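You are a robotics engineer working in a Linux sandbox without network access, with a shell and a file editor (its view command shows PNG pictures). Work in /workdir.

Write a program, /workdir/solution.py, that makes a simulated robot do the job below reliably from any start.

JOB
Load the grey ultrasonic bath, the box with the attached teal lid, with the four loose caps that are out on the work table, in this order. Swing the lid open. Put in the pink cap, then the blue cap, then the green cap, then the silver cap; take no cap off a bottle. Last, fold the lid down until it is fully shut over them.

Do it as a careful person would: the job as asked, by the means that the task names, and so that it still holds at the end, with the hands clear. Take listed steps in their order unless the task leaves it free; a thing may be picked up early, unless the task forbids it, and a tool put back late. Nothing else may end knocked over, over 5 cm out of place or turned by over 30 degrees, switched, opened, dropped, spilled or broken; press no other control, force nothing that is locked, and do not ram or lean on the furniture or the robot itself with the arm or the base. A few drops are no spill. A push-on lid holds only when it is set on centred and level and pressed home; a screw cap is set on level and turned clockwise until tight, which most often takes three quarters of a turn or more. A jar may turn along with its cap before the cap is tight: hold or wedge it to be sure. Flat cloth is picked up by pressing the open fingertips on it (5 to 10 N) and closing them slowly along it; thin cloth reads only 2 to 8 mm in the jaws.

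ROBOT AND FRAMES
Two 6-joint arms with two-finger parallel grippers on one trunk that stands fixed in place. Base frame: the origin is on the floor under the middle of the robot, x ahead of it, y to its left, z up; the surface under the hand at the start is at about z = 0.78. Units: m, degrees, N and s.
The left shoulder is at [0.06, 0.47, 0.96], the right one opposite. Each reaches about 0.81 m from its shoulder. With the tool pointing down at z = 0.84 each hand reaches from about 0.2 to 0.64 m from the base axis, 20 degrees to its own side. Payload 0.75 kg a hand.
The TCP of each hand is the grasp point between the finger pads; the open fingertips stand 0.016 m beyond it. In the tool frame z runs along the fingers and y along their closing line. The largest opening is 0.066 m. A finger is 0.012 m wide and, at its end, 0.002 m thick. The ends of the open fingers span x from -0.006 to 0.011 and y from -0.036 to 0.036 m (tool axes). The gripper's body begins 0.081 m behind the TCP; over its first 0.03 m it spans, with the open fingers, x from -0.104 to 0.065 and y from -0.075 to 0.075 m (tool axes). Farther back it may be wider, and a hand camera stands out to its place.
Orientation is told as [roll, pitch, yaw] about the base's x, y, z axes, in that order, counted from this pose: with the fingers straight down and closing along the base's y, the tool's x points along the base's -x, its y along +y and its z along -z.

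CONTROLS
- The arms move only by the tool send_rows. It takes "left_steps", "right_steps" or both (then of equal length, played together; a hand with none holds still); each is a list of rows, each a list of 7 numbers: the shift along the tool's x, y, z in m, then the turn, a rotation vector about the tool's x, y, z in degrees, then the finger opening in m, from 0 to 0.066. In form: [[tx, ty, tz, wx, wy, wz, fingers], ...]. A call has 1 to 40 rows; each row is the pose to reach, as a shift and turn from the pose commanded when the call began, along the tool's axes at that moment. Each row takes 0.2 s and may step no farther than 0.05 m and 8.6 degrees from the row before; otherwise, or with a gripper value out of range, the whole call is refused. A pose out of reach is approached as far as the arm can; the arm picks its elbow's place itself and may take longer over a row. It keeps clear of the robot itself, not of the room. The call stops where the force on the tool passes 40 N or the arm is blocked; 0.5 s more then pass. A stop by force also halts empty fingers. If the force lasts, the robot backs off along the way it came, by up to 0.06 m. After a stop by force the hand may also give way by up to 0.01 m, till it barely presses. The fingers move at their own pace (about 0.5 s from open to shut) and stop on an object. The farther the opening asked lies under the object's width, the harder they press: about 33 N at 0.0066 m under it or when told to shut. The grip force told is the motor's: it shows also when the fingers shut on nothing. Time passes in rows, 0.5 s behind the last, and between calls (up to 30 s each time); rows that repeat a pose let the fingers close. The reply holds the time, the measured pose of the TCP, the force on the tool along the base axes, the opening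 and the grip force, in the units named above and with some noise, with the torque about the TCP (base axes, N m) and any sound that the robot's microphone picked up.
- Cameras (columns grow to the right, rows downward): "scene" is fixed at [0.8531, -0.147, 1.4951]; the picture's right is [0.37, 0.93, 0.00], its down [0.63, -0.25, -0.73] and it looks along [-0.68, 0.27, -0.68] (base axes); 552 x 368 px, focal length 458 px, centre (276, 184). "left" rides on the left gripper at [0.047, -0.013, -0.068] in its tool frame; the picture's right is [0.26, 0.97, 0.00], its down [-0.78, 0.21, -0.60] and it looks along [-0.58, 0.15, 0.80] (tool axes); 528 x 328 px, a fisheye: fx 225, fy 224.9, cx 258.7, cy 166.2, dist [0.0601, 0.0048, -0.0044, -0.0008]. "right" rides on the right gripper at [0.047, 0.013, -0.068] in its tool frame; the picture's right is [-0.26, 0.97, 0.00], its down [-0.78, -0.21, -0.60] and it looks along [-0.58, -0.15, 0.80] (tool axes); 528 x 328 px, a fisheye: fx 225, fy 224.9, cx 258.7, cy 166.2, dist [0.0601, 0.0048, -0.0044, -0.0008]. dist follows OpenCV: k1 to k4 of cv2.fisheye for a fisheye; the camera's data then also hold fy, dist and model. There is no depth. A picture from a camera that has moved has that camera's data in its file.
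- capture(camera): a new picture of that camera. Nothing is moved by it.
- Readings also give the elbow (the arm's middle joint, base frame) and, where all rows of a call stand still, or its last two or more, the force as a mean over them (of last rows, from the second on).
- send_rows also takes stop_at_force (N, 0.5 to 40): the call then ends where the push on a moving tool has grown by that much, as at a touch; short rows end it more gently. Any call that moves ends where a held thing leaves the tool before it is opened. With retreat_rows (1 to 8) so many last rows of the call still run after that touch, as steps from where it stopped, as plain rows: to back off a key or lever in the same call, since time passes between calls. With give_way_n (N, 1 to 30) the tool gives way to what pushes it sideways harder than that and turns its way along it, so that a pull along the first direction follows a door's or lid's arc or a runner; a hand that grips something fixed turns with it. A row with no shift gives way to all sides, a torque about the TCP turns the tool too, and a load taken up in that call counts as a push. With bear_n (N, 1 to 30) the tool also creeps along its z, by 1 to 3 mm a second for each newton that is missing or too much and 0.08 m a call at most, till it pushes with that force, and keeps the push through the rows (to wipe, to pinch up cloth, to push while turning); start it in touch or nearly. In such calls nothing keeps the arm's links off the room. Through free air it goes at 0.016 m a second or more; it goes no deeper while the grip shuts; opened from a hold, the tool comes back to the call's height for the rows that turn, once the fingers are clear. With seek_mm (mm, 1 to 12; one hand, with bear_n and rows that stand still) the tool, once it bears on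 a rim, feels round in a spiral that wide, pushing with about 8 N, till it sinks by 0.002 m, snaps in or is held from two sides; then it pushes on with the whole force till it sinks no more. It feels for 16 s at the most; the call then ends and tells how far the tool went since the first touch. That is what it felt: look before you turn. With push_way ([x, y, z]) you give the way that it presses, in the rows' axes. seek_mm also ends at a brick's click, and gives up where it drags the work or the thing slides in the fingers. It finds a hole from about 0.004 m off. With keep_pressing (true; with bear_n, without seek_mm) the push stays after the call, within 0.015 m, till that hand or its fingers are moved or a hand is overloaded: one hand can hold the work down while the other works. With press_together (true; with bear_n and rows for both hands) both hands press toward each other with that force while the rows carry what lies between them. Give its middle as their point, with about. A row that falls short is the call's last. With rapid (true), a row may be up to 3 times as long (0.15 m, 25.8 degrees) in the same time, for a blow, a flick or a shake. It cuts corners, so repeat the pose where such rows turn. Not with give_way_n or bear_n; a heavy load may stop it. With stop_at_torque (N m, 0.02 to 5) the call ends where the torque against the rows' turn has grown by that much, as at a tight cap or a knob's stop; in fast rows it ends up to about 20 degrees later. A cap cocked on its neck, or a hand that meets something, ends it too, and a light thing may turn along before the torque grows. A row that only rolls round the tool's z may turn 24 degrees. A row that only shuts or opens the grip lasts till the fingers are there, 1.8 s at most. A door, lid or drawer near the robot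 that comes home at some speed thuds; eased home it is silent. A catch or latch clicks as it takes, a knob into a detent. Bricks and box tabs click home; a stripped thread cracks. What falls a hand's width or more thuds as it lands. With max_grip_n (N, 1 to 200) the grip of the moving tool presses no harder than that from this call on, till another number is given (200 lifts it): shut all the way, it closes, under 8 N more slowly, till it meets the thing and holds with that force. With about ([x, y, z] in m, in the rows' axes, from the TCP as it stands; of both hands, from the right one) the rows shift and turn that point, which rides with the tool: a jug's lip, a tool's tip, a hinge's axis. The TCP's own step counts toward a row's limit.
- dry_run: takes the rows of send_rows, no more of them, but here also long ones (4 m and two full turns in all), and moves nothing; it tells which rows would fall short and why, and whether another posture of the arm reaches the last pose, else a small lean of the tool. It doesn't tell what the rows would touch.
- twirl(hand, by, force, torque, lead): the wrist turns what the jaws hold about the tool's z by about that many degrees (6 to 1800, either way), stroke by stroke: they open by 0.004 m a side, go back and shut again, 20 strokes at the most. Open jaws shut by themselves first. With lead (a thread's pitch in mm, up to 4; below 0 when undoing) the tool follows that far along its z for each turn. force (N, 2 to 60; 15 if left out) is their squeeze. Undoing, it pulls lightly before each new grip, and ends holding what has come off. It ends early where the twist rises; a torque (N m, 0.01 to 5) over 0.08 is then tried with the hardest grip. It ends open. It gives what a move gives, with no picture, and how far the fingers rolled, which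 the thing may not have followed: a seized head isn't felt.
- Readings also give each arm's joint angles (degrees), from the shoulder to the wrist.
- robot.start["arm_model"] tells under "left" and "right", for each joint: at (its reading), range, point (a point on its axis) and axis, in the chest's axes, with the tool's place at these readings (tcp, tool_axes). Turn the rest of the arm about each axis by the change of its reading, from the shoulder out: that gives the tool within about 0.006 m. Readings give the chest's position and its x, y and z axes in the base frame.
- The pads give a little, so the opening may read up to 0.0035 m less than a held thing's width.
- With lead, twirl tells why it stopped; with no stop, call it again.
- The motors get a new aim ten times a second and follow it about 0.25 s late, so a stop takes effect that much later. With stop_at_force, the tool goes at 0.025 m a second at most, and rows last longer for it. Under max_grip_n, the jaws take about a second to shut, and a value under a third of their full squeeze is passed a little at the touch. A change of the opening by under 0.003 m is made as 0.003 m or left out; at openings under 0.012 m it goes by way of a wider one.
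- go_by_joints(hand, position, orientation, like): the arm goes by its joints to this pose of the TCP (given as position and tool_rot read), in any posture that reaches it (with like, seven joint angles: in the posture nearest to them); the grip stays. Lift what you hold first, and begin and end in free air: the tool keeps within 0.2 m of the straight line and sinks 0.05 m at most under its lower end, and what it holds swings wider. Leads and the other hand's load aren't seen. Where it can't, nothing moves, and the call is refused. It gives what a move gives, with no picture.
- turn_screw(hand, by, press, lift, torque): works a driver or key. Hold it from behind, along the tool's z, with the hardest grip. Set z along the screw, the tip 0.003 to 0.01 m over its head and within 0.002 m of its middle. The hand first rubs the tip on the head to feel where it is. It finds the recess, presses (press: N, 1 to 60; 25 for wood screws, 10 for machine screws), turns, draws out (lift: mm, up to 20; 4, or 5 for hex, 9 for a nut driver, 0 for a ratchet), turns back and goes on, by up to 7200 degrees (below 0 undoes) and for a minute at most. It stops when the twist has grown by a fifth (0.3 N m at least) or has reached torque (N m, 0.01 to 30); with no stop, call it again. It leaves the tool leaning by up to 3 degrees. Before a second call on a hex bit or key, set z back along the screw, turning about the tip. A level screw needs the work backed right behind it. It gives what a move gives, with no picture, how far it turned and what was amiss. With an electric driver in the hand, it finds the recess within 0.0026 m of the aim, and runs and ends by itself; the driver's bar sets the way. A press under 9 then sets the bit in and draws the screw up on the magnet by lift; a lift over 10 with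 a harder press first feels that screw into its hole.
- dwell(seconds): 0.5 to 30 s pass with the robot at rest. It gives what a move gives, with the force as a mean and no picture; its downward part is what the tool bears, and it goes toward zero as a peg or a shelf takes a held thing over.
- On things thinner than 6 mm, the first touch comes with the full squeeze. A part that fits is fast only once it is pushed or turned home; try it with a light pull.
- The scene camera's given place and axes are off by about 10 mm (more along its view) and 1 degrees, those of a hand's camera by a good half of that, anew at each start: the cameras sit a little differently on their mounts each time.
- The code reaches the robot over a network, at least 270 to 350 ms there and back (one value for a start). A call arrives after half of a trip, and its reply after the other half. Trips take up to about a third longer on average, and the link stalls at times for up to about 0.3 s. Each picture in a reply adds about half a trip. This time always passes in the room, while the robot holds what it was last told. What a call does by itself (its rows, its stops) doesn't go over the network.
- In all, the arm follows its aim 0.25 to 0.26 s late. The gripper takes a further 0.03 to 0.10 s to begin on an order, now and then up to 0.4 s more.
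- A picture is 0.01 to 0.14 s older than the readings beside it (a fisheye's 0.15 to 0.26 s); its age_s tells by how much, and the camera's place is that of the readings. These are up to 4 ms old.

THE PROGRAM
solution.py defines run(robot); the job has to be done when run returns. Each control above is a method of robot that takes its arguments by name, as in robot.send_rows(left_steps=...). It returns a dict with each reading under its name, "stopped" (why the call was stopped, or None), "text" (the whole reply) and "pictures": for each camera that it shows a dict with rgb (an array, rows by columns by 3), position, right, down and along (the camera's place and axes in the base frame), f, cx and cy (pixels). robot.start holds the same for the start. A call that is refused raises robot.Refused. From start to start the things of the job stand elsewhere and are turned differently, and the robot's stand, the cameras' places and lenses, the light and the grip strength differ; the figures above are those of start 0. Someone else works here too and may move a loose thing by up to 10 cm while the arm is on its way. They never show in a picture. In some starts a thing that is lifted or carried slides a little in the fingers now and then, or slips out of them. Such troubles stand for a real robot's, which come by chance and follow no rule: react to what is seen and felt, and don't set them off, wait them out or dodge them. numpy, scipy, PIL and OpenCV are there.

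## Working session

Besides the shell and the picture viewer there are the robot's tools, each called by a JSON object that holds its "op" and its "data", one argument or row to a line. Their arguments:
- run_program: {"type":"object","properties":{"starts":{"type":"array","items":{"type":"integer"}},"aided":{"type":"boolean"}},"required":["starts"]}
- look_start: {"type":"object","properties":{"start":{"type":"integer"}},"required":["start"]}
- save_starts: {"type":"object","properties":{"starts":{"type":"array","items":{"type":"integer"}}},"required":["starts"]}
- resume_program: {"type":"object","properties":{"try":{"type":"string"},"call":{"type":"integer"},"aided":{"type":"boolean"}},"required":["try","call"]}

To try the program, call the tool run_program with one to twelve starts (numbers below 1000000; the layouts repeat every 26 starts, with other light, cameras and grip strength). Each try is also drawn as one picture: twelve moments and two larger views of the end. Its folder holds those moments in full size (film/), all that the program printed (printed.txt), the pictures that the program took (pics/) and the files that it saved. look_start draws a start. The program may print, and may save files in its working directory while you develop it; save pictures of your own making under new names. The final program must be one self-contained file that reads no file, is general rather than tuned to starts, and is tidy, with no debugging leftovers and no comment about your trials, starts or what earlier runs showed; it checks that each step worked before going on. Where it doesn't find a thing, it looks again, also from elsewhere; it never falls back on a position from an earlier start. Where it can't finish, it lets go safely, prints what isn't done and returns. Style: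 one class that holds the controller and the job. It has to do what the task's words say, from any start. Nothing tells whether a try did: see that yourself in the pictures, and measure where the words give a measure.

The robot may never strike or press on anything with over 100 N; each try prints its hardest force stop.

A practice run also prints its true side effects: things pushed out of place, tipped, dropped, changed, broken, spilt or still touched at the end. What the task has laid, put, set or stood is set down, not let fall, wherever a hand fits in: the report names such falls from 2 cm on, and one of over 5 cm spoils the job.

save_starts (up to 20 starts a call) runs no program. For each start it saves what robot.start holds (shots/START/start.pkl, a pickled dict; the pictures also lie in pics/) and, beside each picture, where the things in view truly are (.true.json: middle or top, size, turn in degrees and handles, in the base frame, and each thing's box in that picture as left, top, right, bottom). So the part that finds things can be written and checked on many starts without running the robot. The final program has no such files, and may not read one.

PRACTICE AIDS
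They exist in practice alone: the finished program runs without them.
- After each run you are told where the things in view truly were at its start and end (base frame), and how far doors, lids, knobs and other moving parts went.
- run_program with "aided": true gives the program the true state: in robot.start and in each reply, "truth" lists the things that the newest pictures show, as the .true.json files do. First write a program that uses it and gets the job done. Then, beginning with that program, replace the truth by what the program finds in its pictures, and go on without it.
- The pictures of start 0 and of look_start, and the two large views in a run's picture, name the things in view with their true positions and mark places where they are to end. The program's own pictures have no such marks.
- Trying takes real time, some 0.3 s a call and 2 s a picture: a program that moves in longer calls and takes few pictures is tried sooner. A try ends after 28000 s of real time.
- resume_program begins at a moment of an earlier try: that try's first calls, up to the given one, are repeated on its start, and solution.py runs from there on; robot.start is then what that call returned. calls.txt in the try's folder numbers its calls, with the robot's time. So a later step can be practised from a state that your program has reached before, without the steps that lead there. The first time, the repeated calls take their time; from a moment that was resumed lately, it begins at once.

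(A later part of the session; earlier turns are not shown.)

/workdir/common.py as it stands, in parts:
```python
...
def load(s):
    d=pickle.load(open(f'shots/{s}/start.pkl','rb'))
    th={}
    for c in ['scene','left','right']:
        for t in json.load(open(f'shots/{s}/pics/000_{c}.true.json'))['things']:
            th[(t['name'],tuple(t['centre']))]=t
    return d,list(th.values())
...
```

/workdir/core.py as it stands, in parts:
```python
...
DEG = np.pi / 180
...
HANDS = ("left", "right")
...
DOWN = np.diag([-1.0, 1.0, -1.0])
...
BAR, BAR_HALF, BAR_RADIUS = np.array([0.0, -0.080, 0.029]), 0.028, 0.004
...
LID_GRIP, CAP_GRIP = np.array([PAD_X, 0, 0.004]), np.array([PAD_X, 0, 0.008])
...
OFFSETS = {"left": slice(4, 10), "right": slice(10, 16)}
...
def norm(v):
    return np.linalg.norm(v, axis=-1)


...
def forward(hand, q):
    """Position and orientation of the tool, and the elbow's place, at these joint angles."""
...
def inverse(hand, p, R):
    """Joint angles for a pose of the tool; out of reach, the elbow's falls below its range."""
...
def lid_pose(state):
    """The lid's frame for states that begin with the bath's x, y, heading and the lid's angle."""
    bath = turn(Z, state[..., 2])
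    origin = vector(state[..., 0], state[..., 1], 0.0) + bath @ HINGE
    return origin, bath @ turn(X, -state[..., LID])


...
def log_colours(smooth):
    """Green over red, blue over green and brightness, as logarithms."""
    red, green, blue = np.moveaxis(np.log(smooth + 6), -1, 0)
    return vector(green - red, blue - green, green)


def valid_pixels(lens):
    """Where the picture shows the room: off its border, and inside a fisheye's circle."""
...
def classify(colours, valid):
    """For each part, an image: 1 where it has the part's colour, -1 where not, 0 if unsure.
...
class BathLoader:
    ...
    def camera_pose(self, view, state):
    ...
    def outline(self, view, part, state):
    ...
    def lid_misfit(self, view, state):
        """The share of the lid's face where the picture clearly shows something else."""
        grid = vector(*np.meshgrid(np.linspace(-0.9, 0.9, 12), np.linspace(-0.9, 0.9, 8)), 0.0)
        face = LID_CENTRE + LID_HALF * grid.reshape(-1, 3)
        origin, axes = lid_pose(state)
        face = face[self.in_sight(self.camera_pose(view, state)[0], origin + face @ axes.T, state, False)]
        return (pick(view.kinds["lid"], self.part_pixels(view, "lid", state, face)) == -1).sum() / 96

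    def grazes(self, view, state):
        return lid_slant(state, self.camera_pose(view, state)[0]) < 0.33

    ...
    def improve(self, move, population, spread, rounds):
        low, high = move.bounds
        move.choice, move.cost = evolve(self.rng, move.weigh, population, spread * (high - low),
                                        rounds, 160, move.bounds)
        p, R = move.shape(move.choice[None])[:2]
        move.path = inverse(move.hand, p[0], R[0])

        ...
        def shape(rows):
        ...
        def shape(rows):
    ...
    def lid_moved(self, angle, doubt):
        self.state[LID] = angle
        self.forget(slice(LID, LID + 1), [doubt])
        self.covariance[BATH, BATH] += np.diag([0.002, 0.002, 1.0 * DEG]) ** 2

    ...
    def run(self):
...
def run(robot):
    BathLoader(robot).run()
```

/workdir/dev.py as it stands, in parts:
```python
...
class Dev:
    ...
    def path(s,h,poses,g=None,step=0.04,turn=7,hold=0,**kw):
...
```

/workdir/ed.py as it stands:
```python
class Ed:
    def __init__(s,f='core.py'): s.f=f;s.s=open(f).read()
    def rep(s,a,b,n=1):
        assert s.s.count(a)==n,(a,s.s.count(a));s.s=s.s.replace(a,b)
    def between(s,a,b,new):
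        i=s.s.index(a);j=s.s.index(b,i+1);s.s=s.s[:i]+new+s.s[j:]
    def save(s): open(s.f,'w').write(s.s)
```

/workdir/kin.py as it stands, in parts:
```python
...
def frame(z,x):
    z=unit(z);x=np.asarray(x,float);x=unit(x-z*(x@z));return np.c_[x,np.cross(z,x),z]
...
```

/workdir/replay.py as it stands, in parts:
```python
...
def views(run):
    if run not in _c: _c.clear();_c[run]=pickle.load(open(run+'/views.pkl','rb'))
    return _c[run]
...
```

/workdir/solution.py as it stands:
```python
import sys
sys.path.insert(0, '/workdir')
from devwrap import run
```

```bash
cd /workdir && python3 - <<'E'
import pickle,glob,re,numpy as np
from core import *
np.set_printoptions(precision=1,suppress=True,linewidth=220)
# at each shutting: where the grip point is against the bar of the shut lid, before and after the fingers open
for d in sorted(glob.glob('runs/0[12][0-9]_*')):
    if d<'runs/018': continue
    try: R=pickle.load(open(d+'/replies.pkl','rb'));V=pickle.load(open(d+'/views.pkl','rb'))
    except Exception: continue
    t=open(d+'/trace.txt').read()
    m=re.findall(r'(\d+) +[\d.]+ +leave_lid\((\w+)\)',t)
    if not m: continue
    n,h=int(m[-1][0]),m[-1][1]
    st=V[-1]['after'].copy();lid=st[3];st[3]=0
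    o,A=lid_pose(st);out=[]
    byn={x[0]:x for x in R}
    for k in (n,n+1):
        r=byn[k][3]
        Rr=Rotation.from_euler('xyz',r[h+'_tool_rot'],degrees=True).as_matrix()@DOWN
        q=inverse(h,np.array(r[h+'_position']),Rr)+st[OFFSETS[h]]
        p,Rr,_=forward(h,q);g=(p+Rr@LID_GRIP-o)@A-BAR
        out.append(f"{g*1000} F{np.array(r[h+'_contact_force'])} gap {r[h+'_finger_gap']*1000:.1f} {'THUD' if 'thud' in r['text'] else '    '}")
    print(d[5:].ljust(14),h[0],'el',round(q[2]/DEG),'z',(Rr[:,2]@A).round(1),' | '.join(out))
E
```

```text
018_start36    l el 69 z [ 0.2  0.4 -0.9] [ 0.3  0.5 -2.1] F[ 10.5 -11.2   0.1] gap 5.2      | [ 0.7  0.8 -1.7] F[ 4.7 -4.   2.3] gap 32.2     
018_start37    r el 44 z [-0.3 -0.4 -0.9] [ 1.  -3.5  2.7] F[-18.7 -28.6   2.9] gap 7.5      | [ 1.1 -1.7  2.2] F[7.3 8.4 4.3] gap 38.5     
018_start38    l el 45 z [-0.4 -0.1 -0.9] [-0.2 -0.4  0.5] F[-11.9   9.8   0.2] gap 7.0      | [ 1.2 -2.7 -1.9] F[-2.1  1.8  3. ] gap 38.0     
018_start39    l el 57 z [-0.4 -0.9  0.1] [ -0.  119.4  46. ] F[ 2.5 -9.1 -7. ] gap 0.0      | [  0.  119.4  46.8] F[ 3.2 -9.4 -5.9] gap 20.1     
018_start40    l el 45 z [ 0.2 -0.3 -0.9] [-2.7 -1.8 -1.7] F[-13.8  26.   -4.5] gap 5.4      | [-2.3 -2.1 -0.2] F[-13.   24.4  -4.6] gap 38.4     
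018_start41    r el 45 z [-0.2 -0.7 -0.7] [ 0.2 -3.1  1. ] F[-17.7 -16.1   0.5] gap 5.2      | [ 1.1 -3.2 -2. ] F[-17.1 -15.5  -0.9] gap 32.2 THUD
018_start42    l el 46 z [ 0.3 -0.2 -0.9] [ 0.3 -0.6  0.7] F[-15.5  29.9  -0.7] gap 7.4      | [-0.9 -3.1 -1.2] F[-1.1  1.5  4.8] gap 37.4     
018_start43    l el 44 z [ 0.6 -0.1 -0.8] [ 0.7 -1.5  0.6] F[-6.5 11.8  5.6] gap 7.5      | [ 0.7 -1.8  0.3] F[ 11.1 -16.2   3.5] gap 38.4     
019_start54    r el 45 z [-0.  -0.6 -0.8] [-2.  -4.6 -2.8] F[-18.2 -15.   -1.9] gap 4.3      | [-1.4 -3.9 -5.5] F[-16.9 -14.4  -1.7] gap 26.6     
019_start55    l el 44 z [ 0.4 -0.3 -0.9] [ 0.2 -1.1 -0. ] F[-16.6  26.1  -0.2] gap 7.0      | [-0.7 -2.5 -1.7] F[-2.7  3.3  4.2] gap 38.2     
019_start59    r el 44 z [-0.  -0.3 -0.9] [-0.5 -3.2  0.1] F[-19.5 -27.8  -2.8] gap 5.3      | [-0.8 -3.6 -1.3] F[-7.8 -9.5  1.2] gap 38.2     
019_start62    l el 69 z [ 0.2  0.4 -0.9] [ 1.1  1.1 -1.9] F[ 18.6 -18.5   4.8] gap 5.3 THUD | [ 1.2  1.5 -1.8] F[ 5.1 -4.6  2.1] gap 32.7     
019_start63    r el 44 z [-0.3 -0.4 -0.9] [-0.9 -3.2 -2.5] F[-10.2 -17.1   1.4] gap 5.3      | [-1.1 -3.3 -3.9] F[11.9 16.3  4.6] gap 38.4     
019_start64    l el 45 z [-0.4 -0.1 -0.9] [ 0.5 -0.7 -2.4] F[-11.7   8.5  -1.1] gap 5.4      | [ 1.  -2.  -2.7] F[-1.6  1.   2.7] gap 38.4     
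019_start65    r el 44 z [-0.  -0.4 -0.9] [ 3.3 -1.9 -1.7] F[-17.2 -21.3  -2.7] gap 5.1      | [ 4.2 -1.5 -4. ] F[-17.6 -22.4  -3.3] gap 38.0     
019_start66    l el 45 z [ 0.1 -0.3 -0.9] [-0.3 -2.8 -1.8] F[-14.5  27.1  -1.2] gap 5.3      | [-1.8 -4.5 -5.6] F[-14.8  25.2  -4.5] gap 38.4     
019_start67    r el 44 z [-0.2 -0.7 -0.7] [ 0.8 -3.4  1.9] F[-18.4 -15.2  -1.4] gap 5.3      | [ 1.5 -3.9  1.2] F[-1.5 -1.6  2.3] gap 38.2 THUD
019_start68    l el 45 z [ 0.3 -0.1 -0.9] [ 0.9 -1.2 -1.3] F[-14.2  26.2  -3.2] gap 5.6      | [-1.1 -3.2 -1.4] F[ 1.5 -0.3  4.9] gap 37.8     
019_start69    l el 44 z [ 0.6 -0.1 -0.8] [ 3.  -0.5  1. ] F[-8.3 16.1  1. ] gap 7.5      | [ 2.7 -0.4  1. ] F[-7.4 10.1 -3.8] gap 38.5     
019_start76    r el 56 z [-0.4  0.6 -0.7] [-2.2 -0.6  2.6] F[ 1.5 -2.   7.6] gap 7.5      | [-2.  -1.2  2.1] F[ -8.4 -10.9  -3.2] gap 38.4     
020_start1041  r el 48 z [-0.4 -0.  -0.9] [-1.1 -2.6  1.4] F[-15.1 -26.2  -0.1] gap 7.8      | [-0.2 -2.3  1.4] F[ -9.  -13.2  -5. ] gap 37.8     
020_start1044  r el 44 z [-0.4 -0.2 -0.9] [ 1.7 -1.9 -3.1] F[-10.2 -22.2  -2.8] gap 5.3      | [ 3.3 -3.1 -4.6] F[-13.6 -26.7  -3.5] gap 38.4     
020_start1045  l el 89 z [ 0.7 -0.1 -0.7] [ 0.1 -1.9 -0.2] F[13.8 -9.9 -1.6] gap 7.8      | [-0.6 -3.7 -2. ] F[12.4 -9.3  0.5] gap 37.8     
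020_start1046  l el 48 z [ 0.2 -0.1 -1. ] [-0.2 -2.5  1.8] F[-15.4  24.5  -1.4] gap 7.4      | [-1.  -2.9 -3.5] F[-4.4  8.2  1.9] gap 38.4     
020_start1047  r el 45 z [-0.1 -0.3 -0.9] [ 2.1 -2.5 -0.2] F[-17.7 -25.6  -3.1] gap 5.1      | [ 2.2 -1.5 -4.4] F[-17.8 -25.5  -5.6] gap 38.1     
020_start1048  r el 52 z [-0.1 -0.1 -1. ] [-0.  -2.1 -1.4] F[-12.8 -24.   -2.7] gap 5.5      | [-0.1 -2.1 -1.9] F[ 7.2 11.8  4.3] gap 38.4     
020_start1049  l el 51 z [ 0.1 -0.1 -1. ] [-0.5 -0.3 -3.7] F[-15.6  24.1  -3.9] gap 5.2      | [ 1.  -2.4 -4. ] F[-4.8  7.9 -0.7] gap 38.3     
020_start1050  l el 67 z [ 0.2  0.4 -0.9] [ 0.8 -0.5 -1.9] F[-14.6  12.2  -0.4] gap 5.3      | [ 1.  -0.1 -2.1] F[ 6.2 -6.3  2.8] gap 38.4     
020_start1051  r el 44 z [-0.4 -0.2 -0.9] [ 3.1 -2.4 -0.2] F[-12.8 -21.    0. ] gap 7.3      | [ 3.7 -2.2 -0.2] F[ -6.2 -11.2  -3.7] gap 38.4     
020_start1052  l el 45 z [-0.4 -0.1 -0.9] [ 1.  -2.4 -3. ] F[-20.2  16.6  -3.2] gap 5.5      | [ 1.5 -3.3 -2.9] F[-8.3  6.4  0.7] gap 38.6     
020_start1055  r el 44 z [-0.2 -0.7 -0.7] [ 2.2 -4.4 -2.3] F[-13.7 -10.8   1.3] gap 5.2 THUD | [ 3.5 -3.6 -5.4] F[-21.7 -18.1   0.2] gap 26.1     
020_start1057  l el 44 z [ 0.6 -0.1 -0.8] [ 6.3  0.9 -5.6] F[-16.8  26.7  -3.1] gap 5.5      | [ 6.3  0.9 -5.7] F[ 0.2 -1.1 -0.4] gap 37.6     
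```

```bash
cd /workdir && python3 - <<'E'
from ed import Ed
e=Ed()
e.rep("        unlikely = self.lid_misfit(","        misplaced = self.lid_misfit(")
e.rep("if view.camera in HANDS and not unlikely:","if view.camera in HANDS and not misplaced:")
e.rep("""    def camera_pose(self, view, state):
""","""    def camera_pose(self, view, state):
        \"\"\"Where a view's camera truly was, for one state or for many.\"\"\"
""")
e.rep("""    def outline(self, view, part, state):
""","""    def outline(self, view, part, state):
        \"\"\"Points on a part's silhouette in a view, and outward directions; in the part's frame.\"\"\"
""")
e.rep("""    def grazes(self, view, state):
""","""    def grazes(self, view, state):
        \"\"\"Whether the lid is seen too nearly from its edge to tell anything.\"\"\"
""")
e.rep("""    def improve(self, move, population, spread, rounds):
""","""    def improve(self, move, population, spread, rounds):
        \"\"\"Search on from these parameters, and give the move the best ones and their joint path.\"\"\"
""")
e.rep("""    def lid_moved(self, angle, doubt):
""","""    def lid_moved(self, angle, doubt):
        \"\"\"The lid has been led to about this angle, which may have dragged the bath a little.\"\"\"
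""")
e.rep("""    def run(self):
""","""    def run(self):
        \"\"\"Do the steps in their order; each checks its own outcome and raises if it has failed.\"\"\"
""")
e.save()
E
cp solution.py old/wrapper_solution.py; cp core.py solution.py; cp core.py old/core_v6.py
python3 -c "import solution; print('imports ok')"; grep -n "^import\|^from\|open(\|print(\|pickle\|truth\|workdir" solution.py; grep -n -i "start\b" solution.py | grep '#\|"""'; awk 'length>108' solution.py | wc -l; wc -l solution.py
```

```text
imports ok
9:from types import SimpleNamespace
11:import cv2
12:import numpy as np
13:from scipy.ndimage import distance_transform_edt, map_coordinates
14:from scipy.spatial.transform import Rotation
1438:                print(f"The {name} cap went down over the tank and is seen nowhere else.")
1476:            print(f"The hands stay where they are: {error}")
1492:                print(f"Stopped: {error}. Not done: {', '.join(text for text, _ in steps[number:])}.")
1494:        print("The four caps are in the bath and its lid is shut.")
0
1498 solution.py
```

{"op": "run_program", "data": {
  "starts": [26000,26018,26019,26020,26021,26022,26023,26025,26013,26002,26003,26024],
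  "aided": false
}}

```text
start 26000: the program ran to its end; ended at 413 s after 152 calls; force stops 0; side effects: none; picture: runs/021_start26000/film.png
truly, at the start (base frame, m): bath lid middle [0.43, 0.023, 0.903], turned to -0.0 degrees (shut 0.0, open 100.0); spray cap middle [0.49, 0.2, 0.794], turned -90.0 degrees; spray cap middle [0.45, -0.1, 0.794], turned -90.0 degrees; spray cap middle [0.41, 0.2, 0.794], turned -90.0 degrees; roll-on cap middle [0.38, -0.1, 0.794], turned -90.0 degrees; bath start button middle [0.458, -0.043, 0.836], slid to -0.0 (shut 0.0, open 0.003); ultrasonic bath middle [0.431, 0.028, 0.842], turned -12.0 degrees; ultrasonic bath cord middle [0.584, -0.042, 0.791]
truly, at the end (base frame, m): bath lid middle [0.43, 0.024, 0.903], turned to -0.0 degrees (shut 0.0, open 100.0)
truly, parts that move: bath lid turns from 0 (shut) to 100 (open) degrees: -0 at the start, -0 to 100 on the way, -0 at the end; bath start button slides from 0 (shut) to 3 (open) mm: -0 at the start, -0 to -0 on the way, -0 at the end
The four caps are in the bath and its lid is shut.

start 26018: the program ran to its end; ended at 420 s after 152 calls; force stops 0; side effects: none; picture: runs/021_start26018/film.png
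truly, at the start (base frame, m): bath lid middle [0.449, 0.008, 0.903], turned to -0.0 degrees (shut 0.0, open 100.0); spray cap middle [0.49, 0.15, 0.794], turned -90.0 degrees; spray cap middle [0.448, -0.15, 0.794], turned -90.0 degrees; spray cap middle [0.41, 0.15, 0.794], turned -90.0 degrees; roll-on cap middle [0.38, -0.15, 0.794], turned -90.0 degrees; bath start button middle [0.377, 0.002, 0.836], slid to -0.0 (shut 0.0, open 0.003); ultrasonic bath middle [0.453, 0.005, 0.842], turned -121.0 degrees; ultrasonic bath cord middle [0.499, -0.227, 0.794]; ultrasonic bath plug middle [0.649, -0.25, 0.801], turned -89.0 degrees
truly, at the end (base frame, m): bath lid middle [0.449, 0.008, 0.903], turned to -0.0 degrees (shut 0.0, open 100.0); spray cap middle [0.458, -0.003, 0.849], turned -4.0 degrees; bath top [0.45, 0.007, 0.835], turned -121.0 degrees; spray cap middle [0.484, 0.038, 0.849], turned -123.0 degrees; spray cap middle [0.442, -0.036, 0.849], turned -90.0 degrees; roll-on cap middle [0.429, 0.001, 0.849], turned 173.0 degrees; ultrasonic bath cord middle [0.499, -0.227, 0.794]
truly, parts that move: bath lid turns from 0 (shut) to 100 (open) degrees: -0 at the start, -0 to 100 on the way, -0 at the end; bath start button slides from 0 (shut) to 3 (open) mm: -0 at the start, -0 to -0 on the way, -0 at the end
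The four caps are in the bath and its lid is shut.

start 26019: the program ran to its end; ended at 426 s after 154 calls; force stops 0; side effects: none; picture: runs/021_start26019/film.png
truly, at the start (base frame, m): bath lid middle [0.394, -0.059, 0.903], turned to -0.0 degrees (shut 0.0, open 100.0); spray cap middle [0.49, 0.1, 0.794], turned -90.0 degrees; spray cap middle [0.45, -0.2, 0.794], turned -90.0 degrees; spray cap middle [0.41, 0.1, 0.794], turned -90.0 degrees; roll-on cap middle [0.38, -0.2, 0.794], turned -90.0 degrees; bath start button middle [0.324, -0.076, 0.836], slid to -0.0 (shut 0.0, open 0.003); ultrasonic bath middle [0.399, -0.061, 0.842], turned -113.0 degrees; ultrasonic bath cord middle [0.479, -0.284, 0.793]
truly, at the end (base frame, m): bath lid middle [0.394, -0.059, 0.903], turned to -0.0 degrees (shut 0.0, open 100.0); spray cap middle [0.394, -0.098, 0.849], turned -41.0 degrees; bath top [0.396, -0.06, 0.835], turned -113.0 degrees; spray cap middle [0.424, -0.04, 0.849], turned 176.0 degrees; spray cap middle [0.408, -0.071, 0.849], turned -11.0 degrees; ultrasonic bath cord middle [0.479, -0.284, 0.793]
truly, parts that move: bath lid turns from 0 (shut) to 100 (open) degrees: -0 at the start, -0 to 100 on the way, -0 at the end; bath start button slides from 0 (shut) to 3 (open) mm: -0 at the start, -0 to -0 on the way, -0 at the end
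The four caps are in the bath and its lid is shut.

start 26020: the program ran to its end; ended at 609 s after 218 calls; force stops 0; side effects: none; picture: runs/021_start26020/film.png
truly, at the start (base frame, m): bath lid middle [0.416, 0.094, 0.903], turned to -0.0 degrees (shut 0.0, open 100.0); spray cap middle [0.54, 0.2, 0.794], turned -90.0 degrees; spray cap middle [0.495, -0.1, 0.794], turned -68.0 degrees; spray cap middle [0.46, 0.2, 0.794], turned -90.0 degrees; roll-on cap middle [0.43, -0.1, 0.794], turned -90.0 degrees; bath start button middle [0.374, 0.152, 0.836], slid to -0.0 (shut 0.0, open 0.003); ultrasonic bath middle [0.416, 0.089, 0.842], turned -180.0 degrees; ultrasonic bath cord middle [0.495, -0.087, 0.79]
truly, at the end (base frame, m): bath lid middle [0.416, 0.093, 0.903], turned to -0.0 degrees (shut 0.0, open 100.0); spray cap middle [0.441, 0.076, 0.849], turned -110.0 degrees; bath top [0.416, 0.091, 0.835], turned -180.0 degrees; spray cap middle [0.386, 0.068, 0.849], turned 114.0 degrees; spray cap middle [0.387, 0.102, 0.849], turned -117.0 degrees; roll-on cap middle [0.439, 0.106, 0.849], turned 69.0 degrees; bath start button middle [0.374, 0.151, 0.836], slid to -0.0 (shut 0.0, open 0.003); ultrasonic bath middle [0.416, 0.088, 0.842], turned -180.0 degrees
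truly, parts that move: bath lid turns from 0 (shut) to 100 (open) degrees: -0 at the start, -0 to 99.6 on the way, -0 at the end; bath start button slides from 0 (shut) to 3 (open) mm: -0 at the start, -0 to -0 on the way, -0 at the end
The four caps are in the bath and its lid is shut.

start 26021: the program ran to its end; ended at 413 s after 166 calls; force stops 0; side effects: none; picture: runs/021_start26021/film.png
truly, at the start (base frame, m): bath lid middle [0.495, -0.028, 0.903], turned to -0.0 degrees (shut 0.0, open 100.0); spray cap middle [0.49, 0.1, 0.794], turned -90.0 degrees; spray cap middle [0.449, -0.2, 0.794], turned -89.0 degrees; spray cap middle [0.41, 0.1, 0.794], turned -90.0 degrees; roll-on cap middle [0.38, -0.2, 0.794], turned -90.0 degrees; bath start button middle [0.425, -0.012, 0.836], slid to -0.0 (shut 0.0, open 0.003); ultrasonic bath cord middle [0.497, -0.264, 0.792]; ultrasonic bath middle [0.498, -0.031, 0.842], turned -138.0 degrees; ultrasonic bath plug middle [0.649, -0.3, 0.801], turned -89.0 degrees
truly, at the end (base frame, m): bath lid middle [0.495, -0.028, 0.903], turned to -0.0 degrees (shut 0.0, open 100.0); spray cap middle [0.53, -0.019, 0.849], turned -116.0 degrees; spray cap middle [0.508, -0.043, 0.849], turned -130.0 degrees; spray cap middle [0.477, -0.068, 0.849], turned -123.0 degrees; roll-on cap middle [0.479, -0.027, 0.849], turned -39.0 degrees; ultrasonic bath cord middle [0.497, -0.264, 0.792]
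truly, parts that move: bath lid turns from 0 (shut) to 100 (open) degrees: -0 at the start, -0 to 100 on the way, -0 at the end; bath start button slides from 0 (shut) to 3 (open) mm: -0 at the start, -0 to -0 on the way, -0 at the end
The four caps are in the bath and its lid is shut.

start 26022: the program ran to its end; ended at 399 s after 152 calls; force stops 0; side effects: none; picture: runs/021_start26022/film.png
truly, at the start (base frame, m): bath lid middle [0.408, -0.045, 0.903], turned to -0.0 degrees (shut 0.0, open 100.0); spray cap middle [0.49, 0.1, 0.794], turned -90.0 degrees; spray cap middle [0.45, -0.2, 0.794], turned -90.0 degrees; spray cap middle [0.41, 0.1, 0.794], turned -90.0 degrees; roll-on cap middle [0.38, -0.2, 0.794], turned -90.0 degrees; bath start button middle [0.373, 0.017, 0.836], slid to -0.0 (shut 0.0, open 0.003); ultrasonic bath middle [0.408, -0.05, 0.842], turned 173.0 degrees; ultrasonic bath cord middle [0.443, -0.212, 0.791]
truly, at the end (base frame, m): bath lid middle [0.408, -0.045, 0.903], turned to -0.0 degrees (shut 0.0, open 100.0); ultrasonic bath cord middle [0.443, -0.212, 0.791]
truly, parts that move: bath lid turns from 0 (shut) to 100 (open) degrees: -0 at the start, -0 to 100 on the way, -0 at the end; bath start button slides from 0 (shut) to 3 (open) mm: -0 at the start, -0 to -0 on the way, -0 at the end
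The four caps are in the bath and its lid is shut.

start 26023: the program ran to its end; ended at 441 s after 159 calls; force stops 0; side effects: none; picture: runs/021_start26023/film.png
truly, at the start (base frame, m): bath lid middle [0.435, -0.038, 0.903], turned to -0.0 degrees (shut 0.0, open 100.0); spray cap middle [0.49, 0.15, 0.794], turned -90.0 degrees; spray cap middle [0.45, -0.15, 0.794], turned -90.0 degrees; spray cap middle [0.41, 0.15, 0.794], turned -90.0 degrees; roll-on cap middle [0.38, -0.15, 0.794], turned -90.0 degrees; bath start button middle [0.404, 0.026, 0.836], slid to -0.0 (shut 0.0, open 0.003); ultrasonic bath middle [0.434, -0.043, 0.842], turned 170.0 degrees; ultrasonic bath cord middle [0.468, -0.151, 0.796]
truly, at the end (base frame, m): bath lid middle [0.435, -0.039, 0.903], turned to -0.0 degrees (shut 0.0, open 100.0); spray cap middle [0.455, -0.062, 0.849], turned -179.0 degrees; bath top [0.435, -0.04, 0.835], turned 170.0 degrees; spray cap middle [0.418, -0.013, 0.849], turned 106.0 degrees; spray cap middle [0.403, -0.055, 0.849], turned -17.0 degrees; ultrasonic bath cord middle [0.468, -0.151, 0.796]
truly, parts that move: bath lid turns from 0 (shut) to 100 (open) degrees: -0 at the start, -0 to 98.5 on the way, -0 at the end; bath start button slides from 0 (shut) to 3 (open) mm: -0 at the start, -0 to -0 on the way, -0 at the end
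The four caps are in the bath and its lid is shut.

start 26025: the program ran to its end; ended at 423 s after 163 calls; force stops 0; side effects: none; picture: runs/021_start26025/film.png
truly, at the start (base frame, m): bath lid middle [0.399, 0.014, 0.903], turned to -0.0 degrees (shut 0.0, open 100.0); spray cap middle [0.49, 0.15, 0.794], turned -90.0 degrees; spray cap middle [0.45, -0.15, 0.794], turned -90.0 degrees; spray cap middle [0.41, 0.15, 0.794], turned -90.0 degrees; roll-on cap middle [0.38, -0.15, 0.794], turned -90.0 degrees; ultrasonic bath middle [0.402, 0.017, 0.842], turned -44.0 degrees; bath start button middle [0.388, -0.057, 0.836], slid to -0.0 (shut 0.0, open 0.003)
truly, at the end (base frame, m): bath lid middle [0.399, 0.014, 0.903], turned to -0.0 degrees (shut 0.0, open 100.0); bath top [0.4, 0.015, 0.835], turned -44.0 degrees
truly, parts that move: bath lid turns from 0 (shut) to 100 (open) degrees: -0 at the start, -0 to 99.9 on the way, -0 at the end; bath start button slides from 0 (shut) to 3 (open) mm: -0 at the start, -0 to -0 on the way, -0 at the end
The four caps are in the bath and its lid is shut.

start 26013: the program ran to its end; ended at 461 s after 169 calls; force stops 0; side effects: none; picture: runs/021_start26013/film.png
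truly, at the start (base frame, m): bath lid middle [0.455, 0.019, 0.903], turned to -0.0 degrees (shut 0.0, open 100.0); spray cap middle [0.49, 0.15, 0.794], turned -90.0 degrees; spray cap middle [0.45, -0.15, 0.794], turned -90.0 degrees; spray cap middle [0.41, 0.15, 0.794], turned -90.0 degrees; roll-on cap middle [0.38, -0.15, 0.794], turned -90.0 degrees; bath start button middle [0.467, 0.09, 0.836], slid to -0.0 (shut 0.0, open 0.003); ultrasonic bath middle [0.452, 0.016, 0.842], turned 135.0 degrees; ultrasonic bath cord middle [0.469, -0.116, 0.791]
truly, at the end (base frame, m): bath lid middle [0.455, 0.019, 0.903], turned to -0.0 degrees (shut 0.0, open 100.0); spray cap middle [0.464, -0.019, 0.849], turned -103.0 degrees; bath top [0.454, 0.018, 0.835], turned 135.0 degrees; spray cap middle [0.488, 0.013, 0.849], turned -96.0 degrees; spray cap middle [0.427, 0.016, 0.849], turned 161.0 degrees
truly, parts that move: bath lid turns from 0 (shut) to 100 (open) degrees: -0 at the start, -0 to 100 on the way, -0 at the end; bath start button slides from 0 (shut) to 3 (open) mm: -0 at the start, -0 to -0 on the way, -0 at the end
The four caps are in the bath and its lid is shut.

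start 26002: the program ran to its end; ended at 482 s after 194 calls; force stops 0; side effects: none; picture: runs/021_start26002/film.png
truly, at the start (base frame, m): bath lid middle [0.489, -0.005, 0.903], turned to -0.0 degrees (shut 0.0, open 100.0); spray cap middle [0.49, 0.1, 0.794], turned -90.0 degrees; spray cap middle [0.449, -0.201, 0.794], turned -89.0 degrees; spray cap middle [0.41, 0.1, 0.794], turned -90.0 degrees; roll-on cap middle [0.38, -0.2, 0.794], turned -90.0 degrees; ultrasonic bath cord middle [0.471, -0.194, 0.791]; ultrasonic bath middle [0.489, -0.01, 0.842], turned 176.0 degrees; bath start button middle [0.451, 0.056, 0.836], slid to -0.0 (shut 0.0, open 0.003)
truly, at the end (base frame, m): bath lid middle [0.489, -0.005, 0.903], turned to -0.0 degrees (shut 0.0, open 100.0); spray cap middle [0.531, -0.03, 0.849], turned -101.0 degrees; bath top [0.489, -0.007, 0.835], turned 176.0 degrees; spray cap middle [0.483, -0.024, 0.849], turned 111.0 degrees; spray cap middle [0.446, -0.025, 0.849], turned -77.0 degrees; roll-on cap middle [0.479, 0.003, 0.849], turned -110.0 degrees; ultrasonic bath cord middle [0.471, -0.194, 0.791]
truly, parts that move: bath lid turns from 0 (shut) to 100 (open) degrees: -0 at the start, -0 to 99.9 on the way, -0 at the end; bath start button slides from 0 (shut) to 3 (open) mm: -0 at the start, -0 to -0 on the way, -0 at the end
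The four caps are in the bath and its lid is shut.

start 26003: the program ran to its end; ended at 485 s after 180 calls; force stops 0; side effects: none; picture: runs/021_start26003/film.png
truly, at the start (base frame, m): bath lid middle [0.458, -0.03, 0.903], turned to -0.0 degrees (shut 0.0, open 100.0); spray cap middle [0.49, 0.1, 0.794], turned -90.0 degrees; spray cap middle [0.45, -0.2, 0.794], turned -90.0 degrees; spray cap middle [0.41, 0.1, 0.794], turned -90.0 degrees; roll-on cap middle [0.38, -0.2, 0.794], turned -90.0 degrees; ultrasonic bath middle [0.458, -0.025, 0.842], turned -4.0 degrees
truly, at the end (base frame, m): bath lid middle [0.458, -0.03, 0.903], turned to -0.0 degrees (shut 0.0, open 100.0); bath top [0.458, -0.028, 0.835], turned -4.0 degrees
truly, parts that move: bath lid turns from 0 (shut) to 100 (open) degrees: -0 at the start, -0 to 99.7 on the way, -0 at the end; bath start button slides from 0 (shut) to 3 (open) mm: -0 at the start, -0 to -0 on the way, -0 at the end
The four caps are in the bath and its lid is shut.

start 26024: the program ran to its end; ended at 521 s after 190 calls; force stops 0; side effects: none; picture: runs/021_start26024/film.png
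truly, at the start (base frame, m): bath lid middle [0.546, 0.043, 0.903], turned to -0.0 degrees (shut 0.0, open 100.0); spray cap middle [0.49, 0.2, 0.794], turned -90.0 degrees; spray cap middle [0.45, -0.1, 0.794], turned -90.0 degrees; spray cap middle [0.41, 0.2, 0.794], turned -90.0 degrees; roll-on cap middle [0.38, -0.1, 0.794], turned -90.0 degrees; bath start button middle [0.493, -0.006, 0.836], slid to -0.0 (shut 0.0, open 0.003); ultrasonic bath middle [0.551, 0.043, 0.842], turned -83.0 degrees; ultrasonic bath cord middle [0.602, -0.149, 0.818]
truly, at the end (base frame, m): bath lid middle [0.546, 0.043, 0.903], turned to -0.0 degrees (shut 0.0, open 100.0); spray cap middle [0.562, 0.053, 0.849], turned 22.0 degrees; bath top [0.548, 0.043, 0.835], turned -83.0 degrees; spray cap middle [0.571, -0.012, 0.849], turned -60.0 degrees; spray cap middle [0.567, 0.016, 0.849], turned 56.0 degrees; roll-on cap middle [0.562, 0.079, 0.843], turned 152.0 degrees
truly, parts that move: bath lid turns from 0 (shut) to 100 (open) degrees: -0 at the start, -0 to 97.1 on the way, -0 at the end; bath start button slides from 0 (shut) to 3 (open) mm: -0 at the start, -0 to -0 on the way, -0 at the end
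The four caps are in the bath and its lid is shut.
```

```bash
cd /workdir && ls runs/021_start26024 runs/021_start26024/film; ls runs/021_start26024/pics | tail -30 | tr '\n' ' '; echo; tail -25 runs/021_start26024/calls.txt | cut -c1-200; grep -il "thud\|heard" runs/021_*/* 2>/dev/null; cat runs/021_start26024/pics/$(ls runs/021_start26024/pics | grep json | tail -1) | head -c 700
```

```text
runs/021_start26024:
calls.txt
film
film.png
pics
printed.txt
solution.py

runs/021_start26024/film:
00_0s.png
01_22s.png
02_76s.png
03_110s.png
04_130s.png
05_158s.png
06_224s.png
07_271s.png
08_321s.png
09_373s.png
10_469s.png
11_521s.png
162_left.json 162_left.png 164_left.json 164_left.png 170_scene.json 170_scene.png 171_left.json 171_left.png 181_left.json 181_left.png 184_left.json 184_left.png 186_left.json 186_left.png 188_left.json 188_left.png 193_scene.json 193_scene.png 194_left.json 194_left.png 203_scene.json 203_scene.png 206_scene.json 206_scene.png 207_right.json 207_right.png 221_scene.json 221_scene.png 224_right.json 224_right.png 
166 447.7 s send_rows
167 455.7 s send_rows
168 461.2 s send_rows
169 461.5 s capture
170 466.6 s send_rows
171 468.9 s send_rows
172 469.2 s capture
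173 469.7 s capture
174 473.5 s send_rows
175 475.9 s send_rows
176 478.1 s send_rows
177 480.2 s send_rows
178 481.7 s send_rows
179 483.5 s send_rows
180 488.4 s send_rows
181 490.1 s send_rows
182 498.8 s send_rows
183 507.2 s send_rows
184 509.0 s send_rows
185 511.5 s send_rows
186 511.8 s capture
187 514.5 s send_rows
188 515.9 s send_rows
189 516.3 s capture
190 521.1 s send_rows
{"position": [0.473, -0.073, 1.0663], "right": [-0.7051, -0.3212, -0.6322], "down": [-0.684, 0.5432, 0.4868], "along": [0.1871, 0.7757, -0.6027], "f": 225.0, "cx": 258.7, "cy": 166.2, "fy": 224.9, "dist": [0.0601, 0.0048, -0.0044, -0.0008], "model": "fisheye", "age_s": 0.193}
```

View /workdir/runs/021_start26024/film.png

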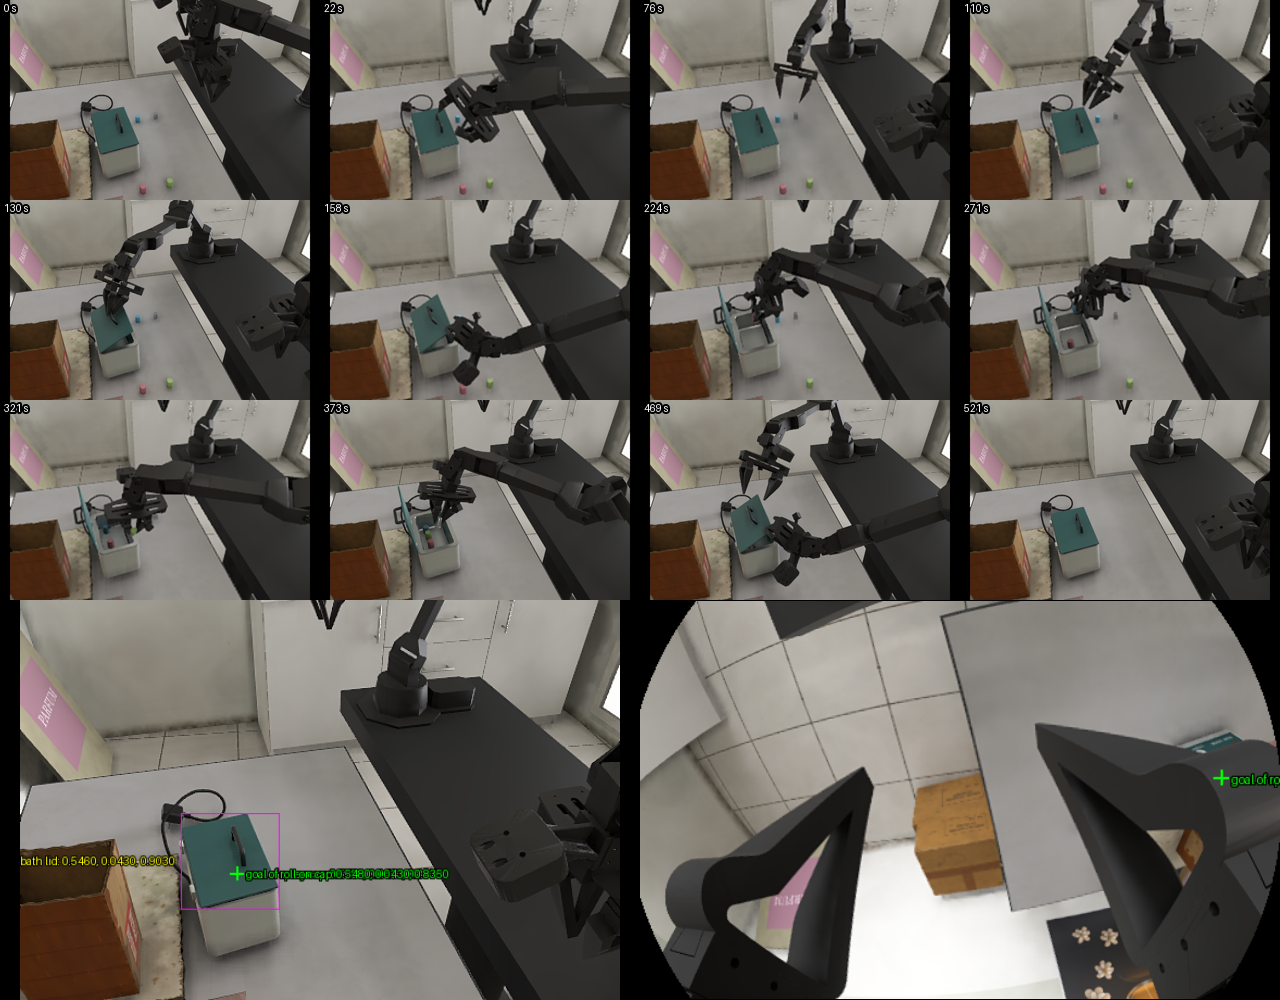

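```bash
cd /workdir && cat > final_check.py <<'E'
import sys,glob,json,numpy as np,cv2
from core import *
def tile(ims,c):
    while len(ims)%c: ims.append(ims[0]*0)
    return np.vstack([np.hstack(ims[i:i+c]) for i in range(0,len(ims),c)])
ims=[]
for run in sys.argv[1:]:
    best=None
    for f in sorted(glob.glob(run+'/pics/*_[lr]*.png'),reverse=True)[:14]:
        rgb=cv2.imread(f)[...,::-1].copy();lens=json.load(open(f[:-4]+'.json'));lens['rgb']=rgb
        col=log_colours(cv2.GaussianBlur(rgb.astype(np.float32),(0,0),.8));val=valid_pixels(lens)
        grey=col[val&(norm(col[...,:2])<.2)];k=classify(col-np.r_[np.median(grey[:,:2],0),np.percentile(grey[:,2],70)],val)
        cs=[]
        for n in('pink','blue','green'):
            _,_,st,ce=cv2.connectedComponentsWithStats((k[n]==1).astype(np.uint8))
            cs.append([c for s,c in zip(st[1:],ce[1:]) if 90<s[4]<2500])
        trios=[np.array([a,b,c]) for a in cs[0] for b in cs[1] for c in cs[2]]
        trios=[t for t in trios if np.ptp(t,axis=0).max()<150]
        if trios: best=(f,rgb,min(trios,key=lambda t:np.ptp(t,axis=0).max()).mean(0).astype(int));break
    if best is None: a=np.zeros((300,330,3),np.uint8);f='none'
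    else:
        f,rgb,c=best
        a=cv2.resize(np.pad(rgb,((100,100),(110,110),(0,0)))[c[1]:c[1]+200,c[0]:c[0]+220],(330,300),interpolation=cv2.INTER_CUBIC)
    cv2.putText(a,run.split('start')[1]+' '+f.split('/')[-1][:-4],(5,20),0,.6,(255,0,0),2)
    e=cv2.imread(sorted(glob.glob(run+'/film/*.png'))[-1])[...,::-1];h,w=e.shape[:2]
    e=cv2.resize(e[int(.25*h):,int(.15*w):int(.7*w)],(330,300),interpolation=cv2.INTER_AREA)
    ims.append(np.hstack([a,e]))
cv2.imwrite('v/a.png',tile(ims,3)[...,::-1])
E
rm -f v/a.png; python3 final_check.py runs/021_*; ls -l v/a.png; cmp solution.py runs/021_start26024/solution.py && echo same
```

```text
-rw-r--r-- 1 agent agent 2524951 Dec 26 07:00 v/a.png
same
```

View /workdir/v/a.png

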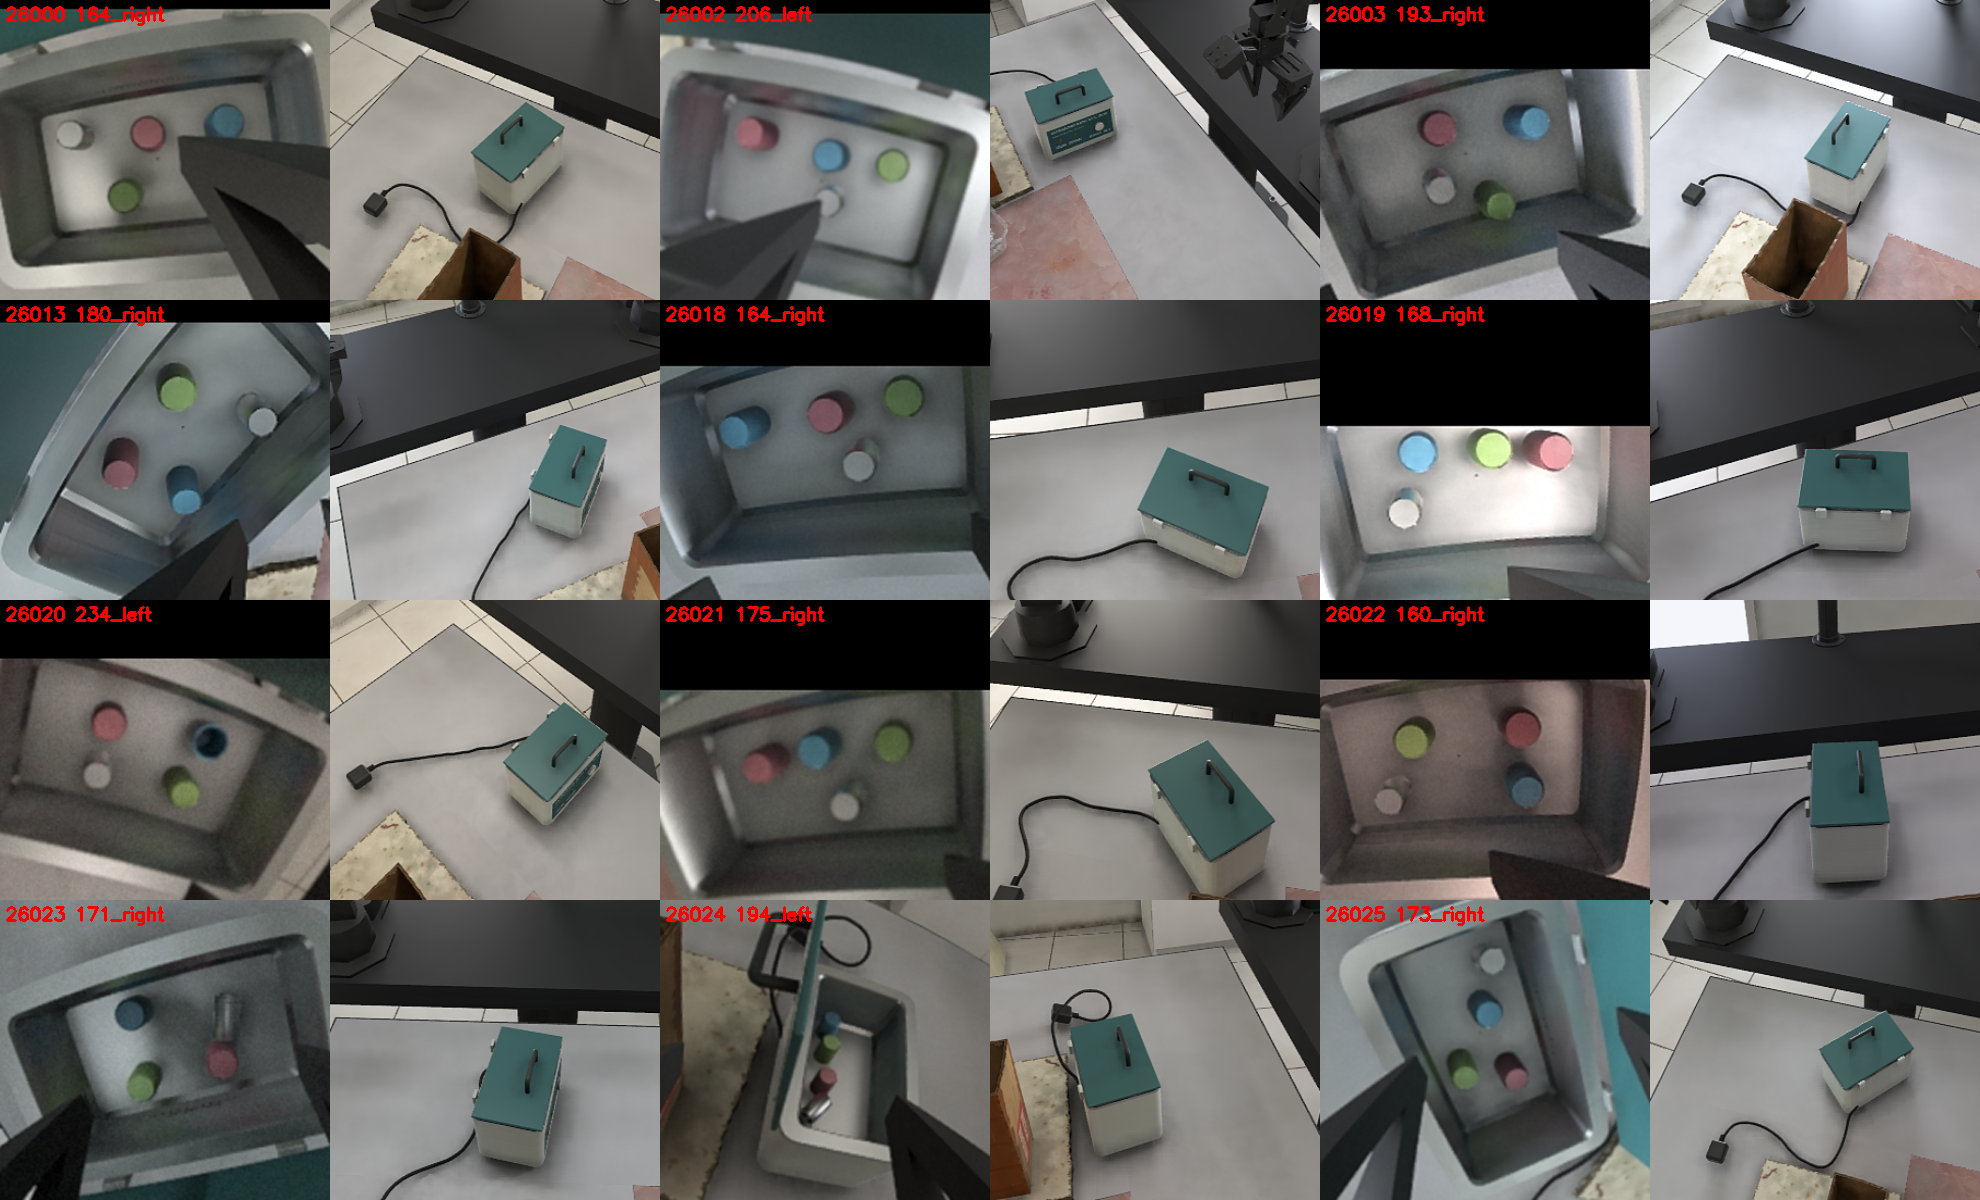

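```bash
cd /workdir && python3 - <<'E'
import glob,cv2,numpy as np
fs=[f for f in sorted(glob.glob('runs/021_start26020/pics/*.png')) if 70<=int(f.split('/')[-1][:3])<=165]
print(len(fs))
ims=[]
for f in fs[:30]:
    a=cv2.resize(cv2.imread(f),(396,246),interpolation=cv2.INTER_AREA);cv2.putText(a,f.split('/')[-1][:-4],(5,20),0,.6,(0,0,255),2);ims.append(a)
while len(ims)%5: ims.append(ims[0]*0)
cv2.imwrite('v/a.png',np.vstack([np.hstack(ims[i:i+5]) for i in range(0,len(ims),5)]))
E
```

```text
23
```

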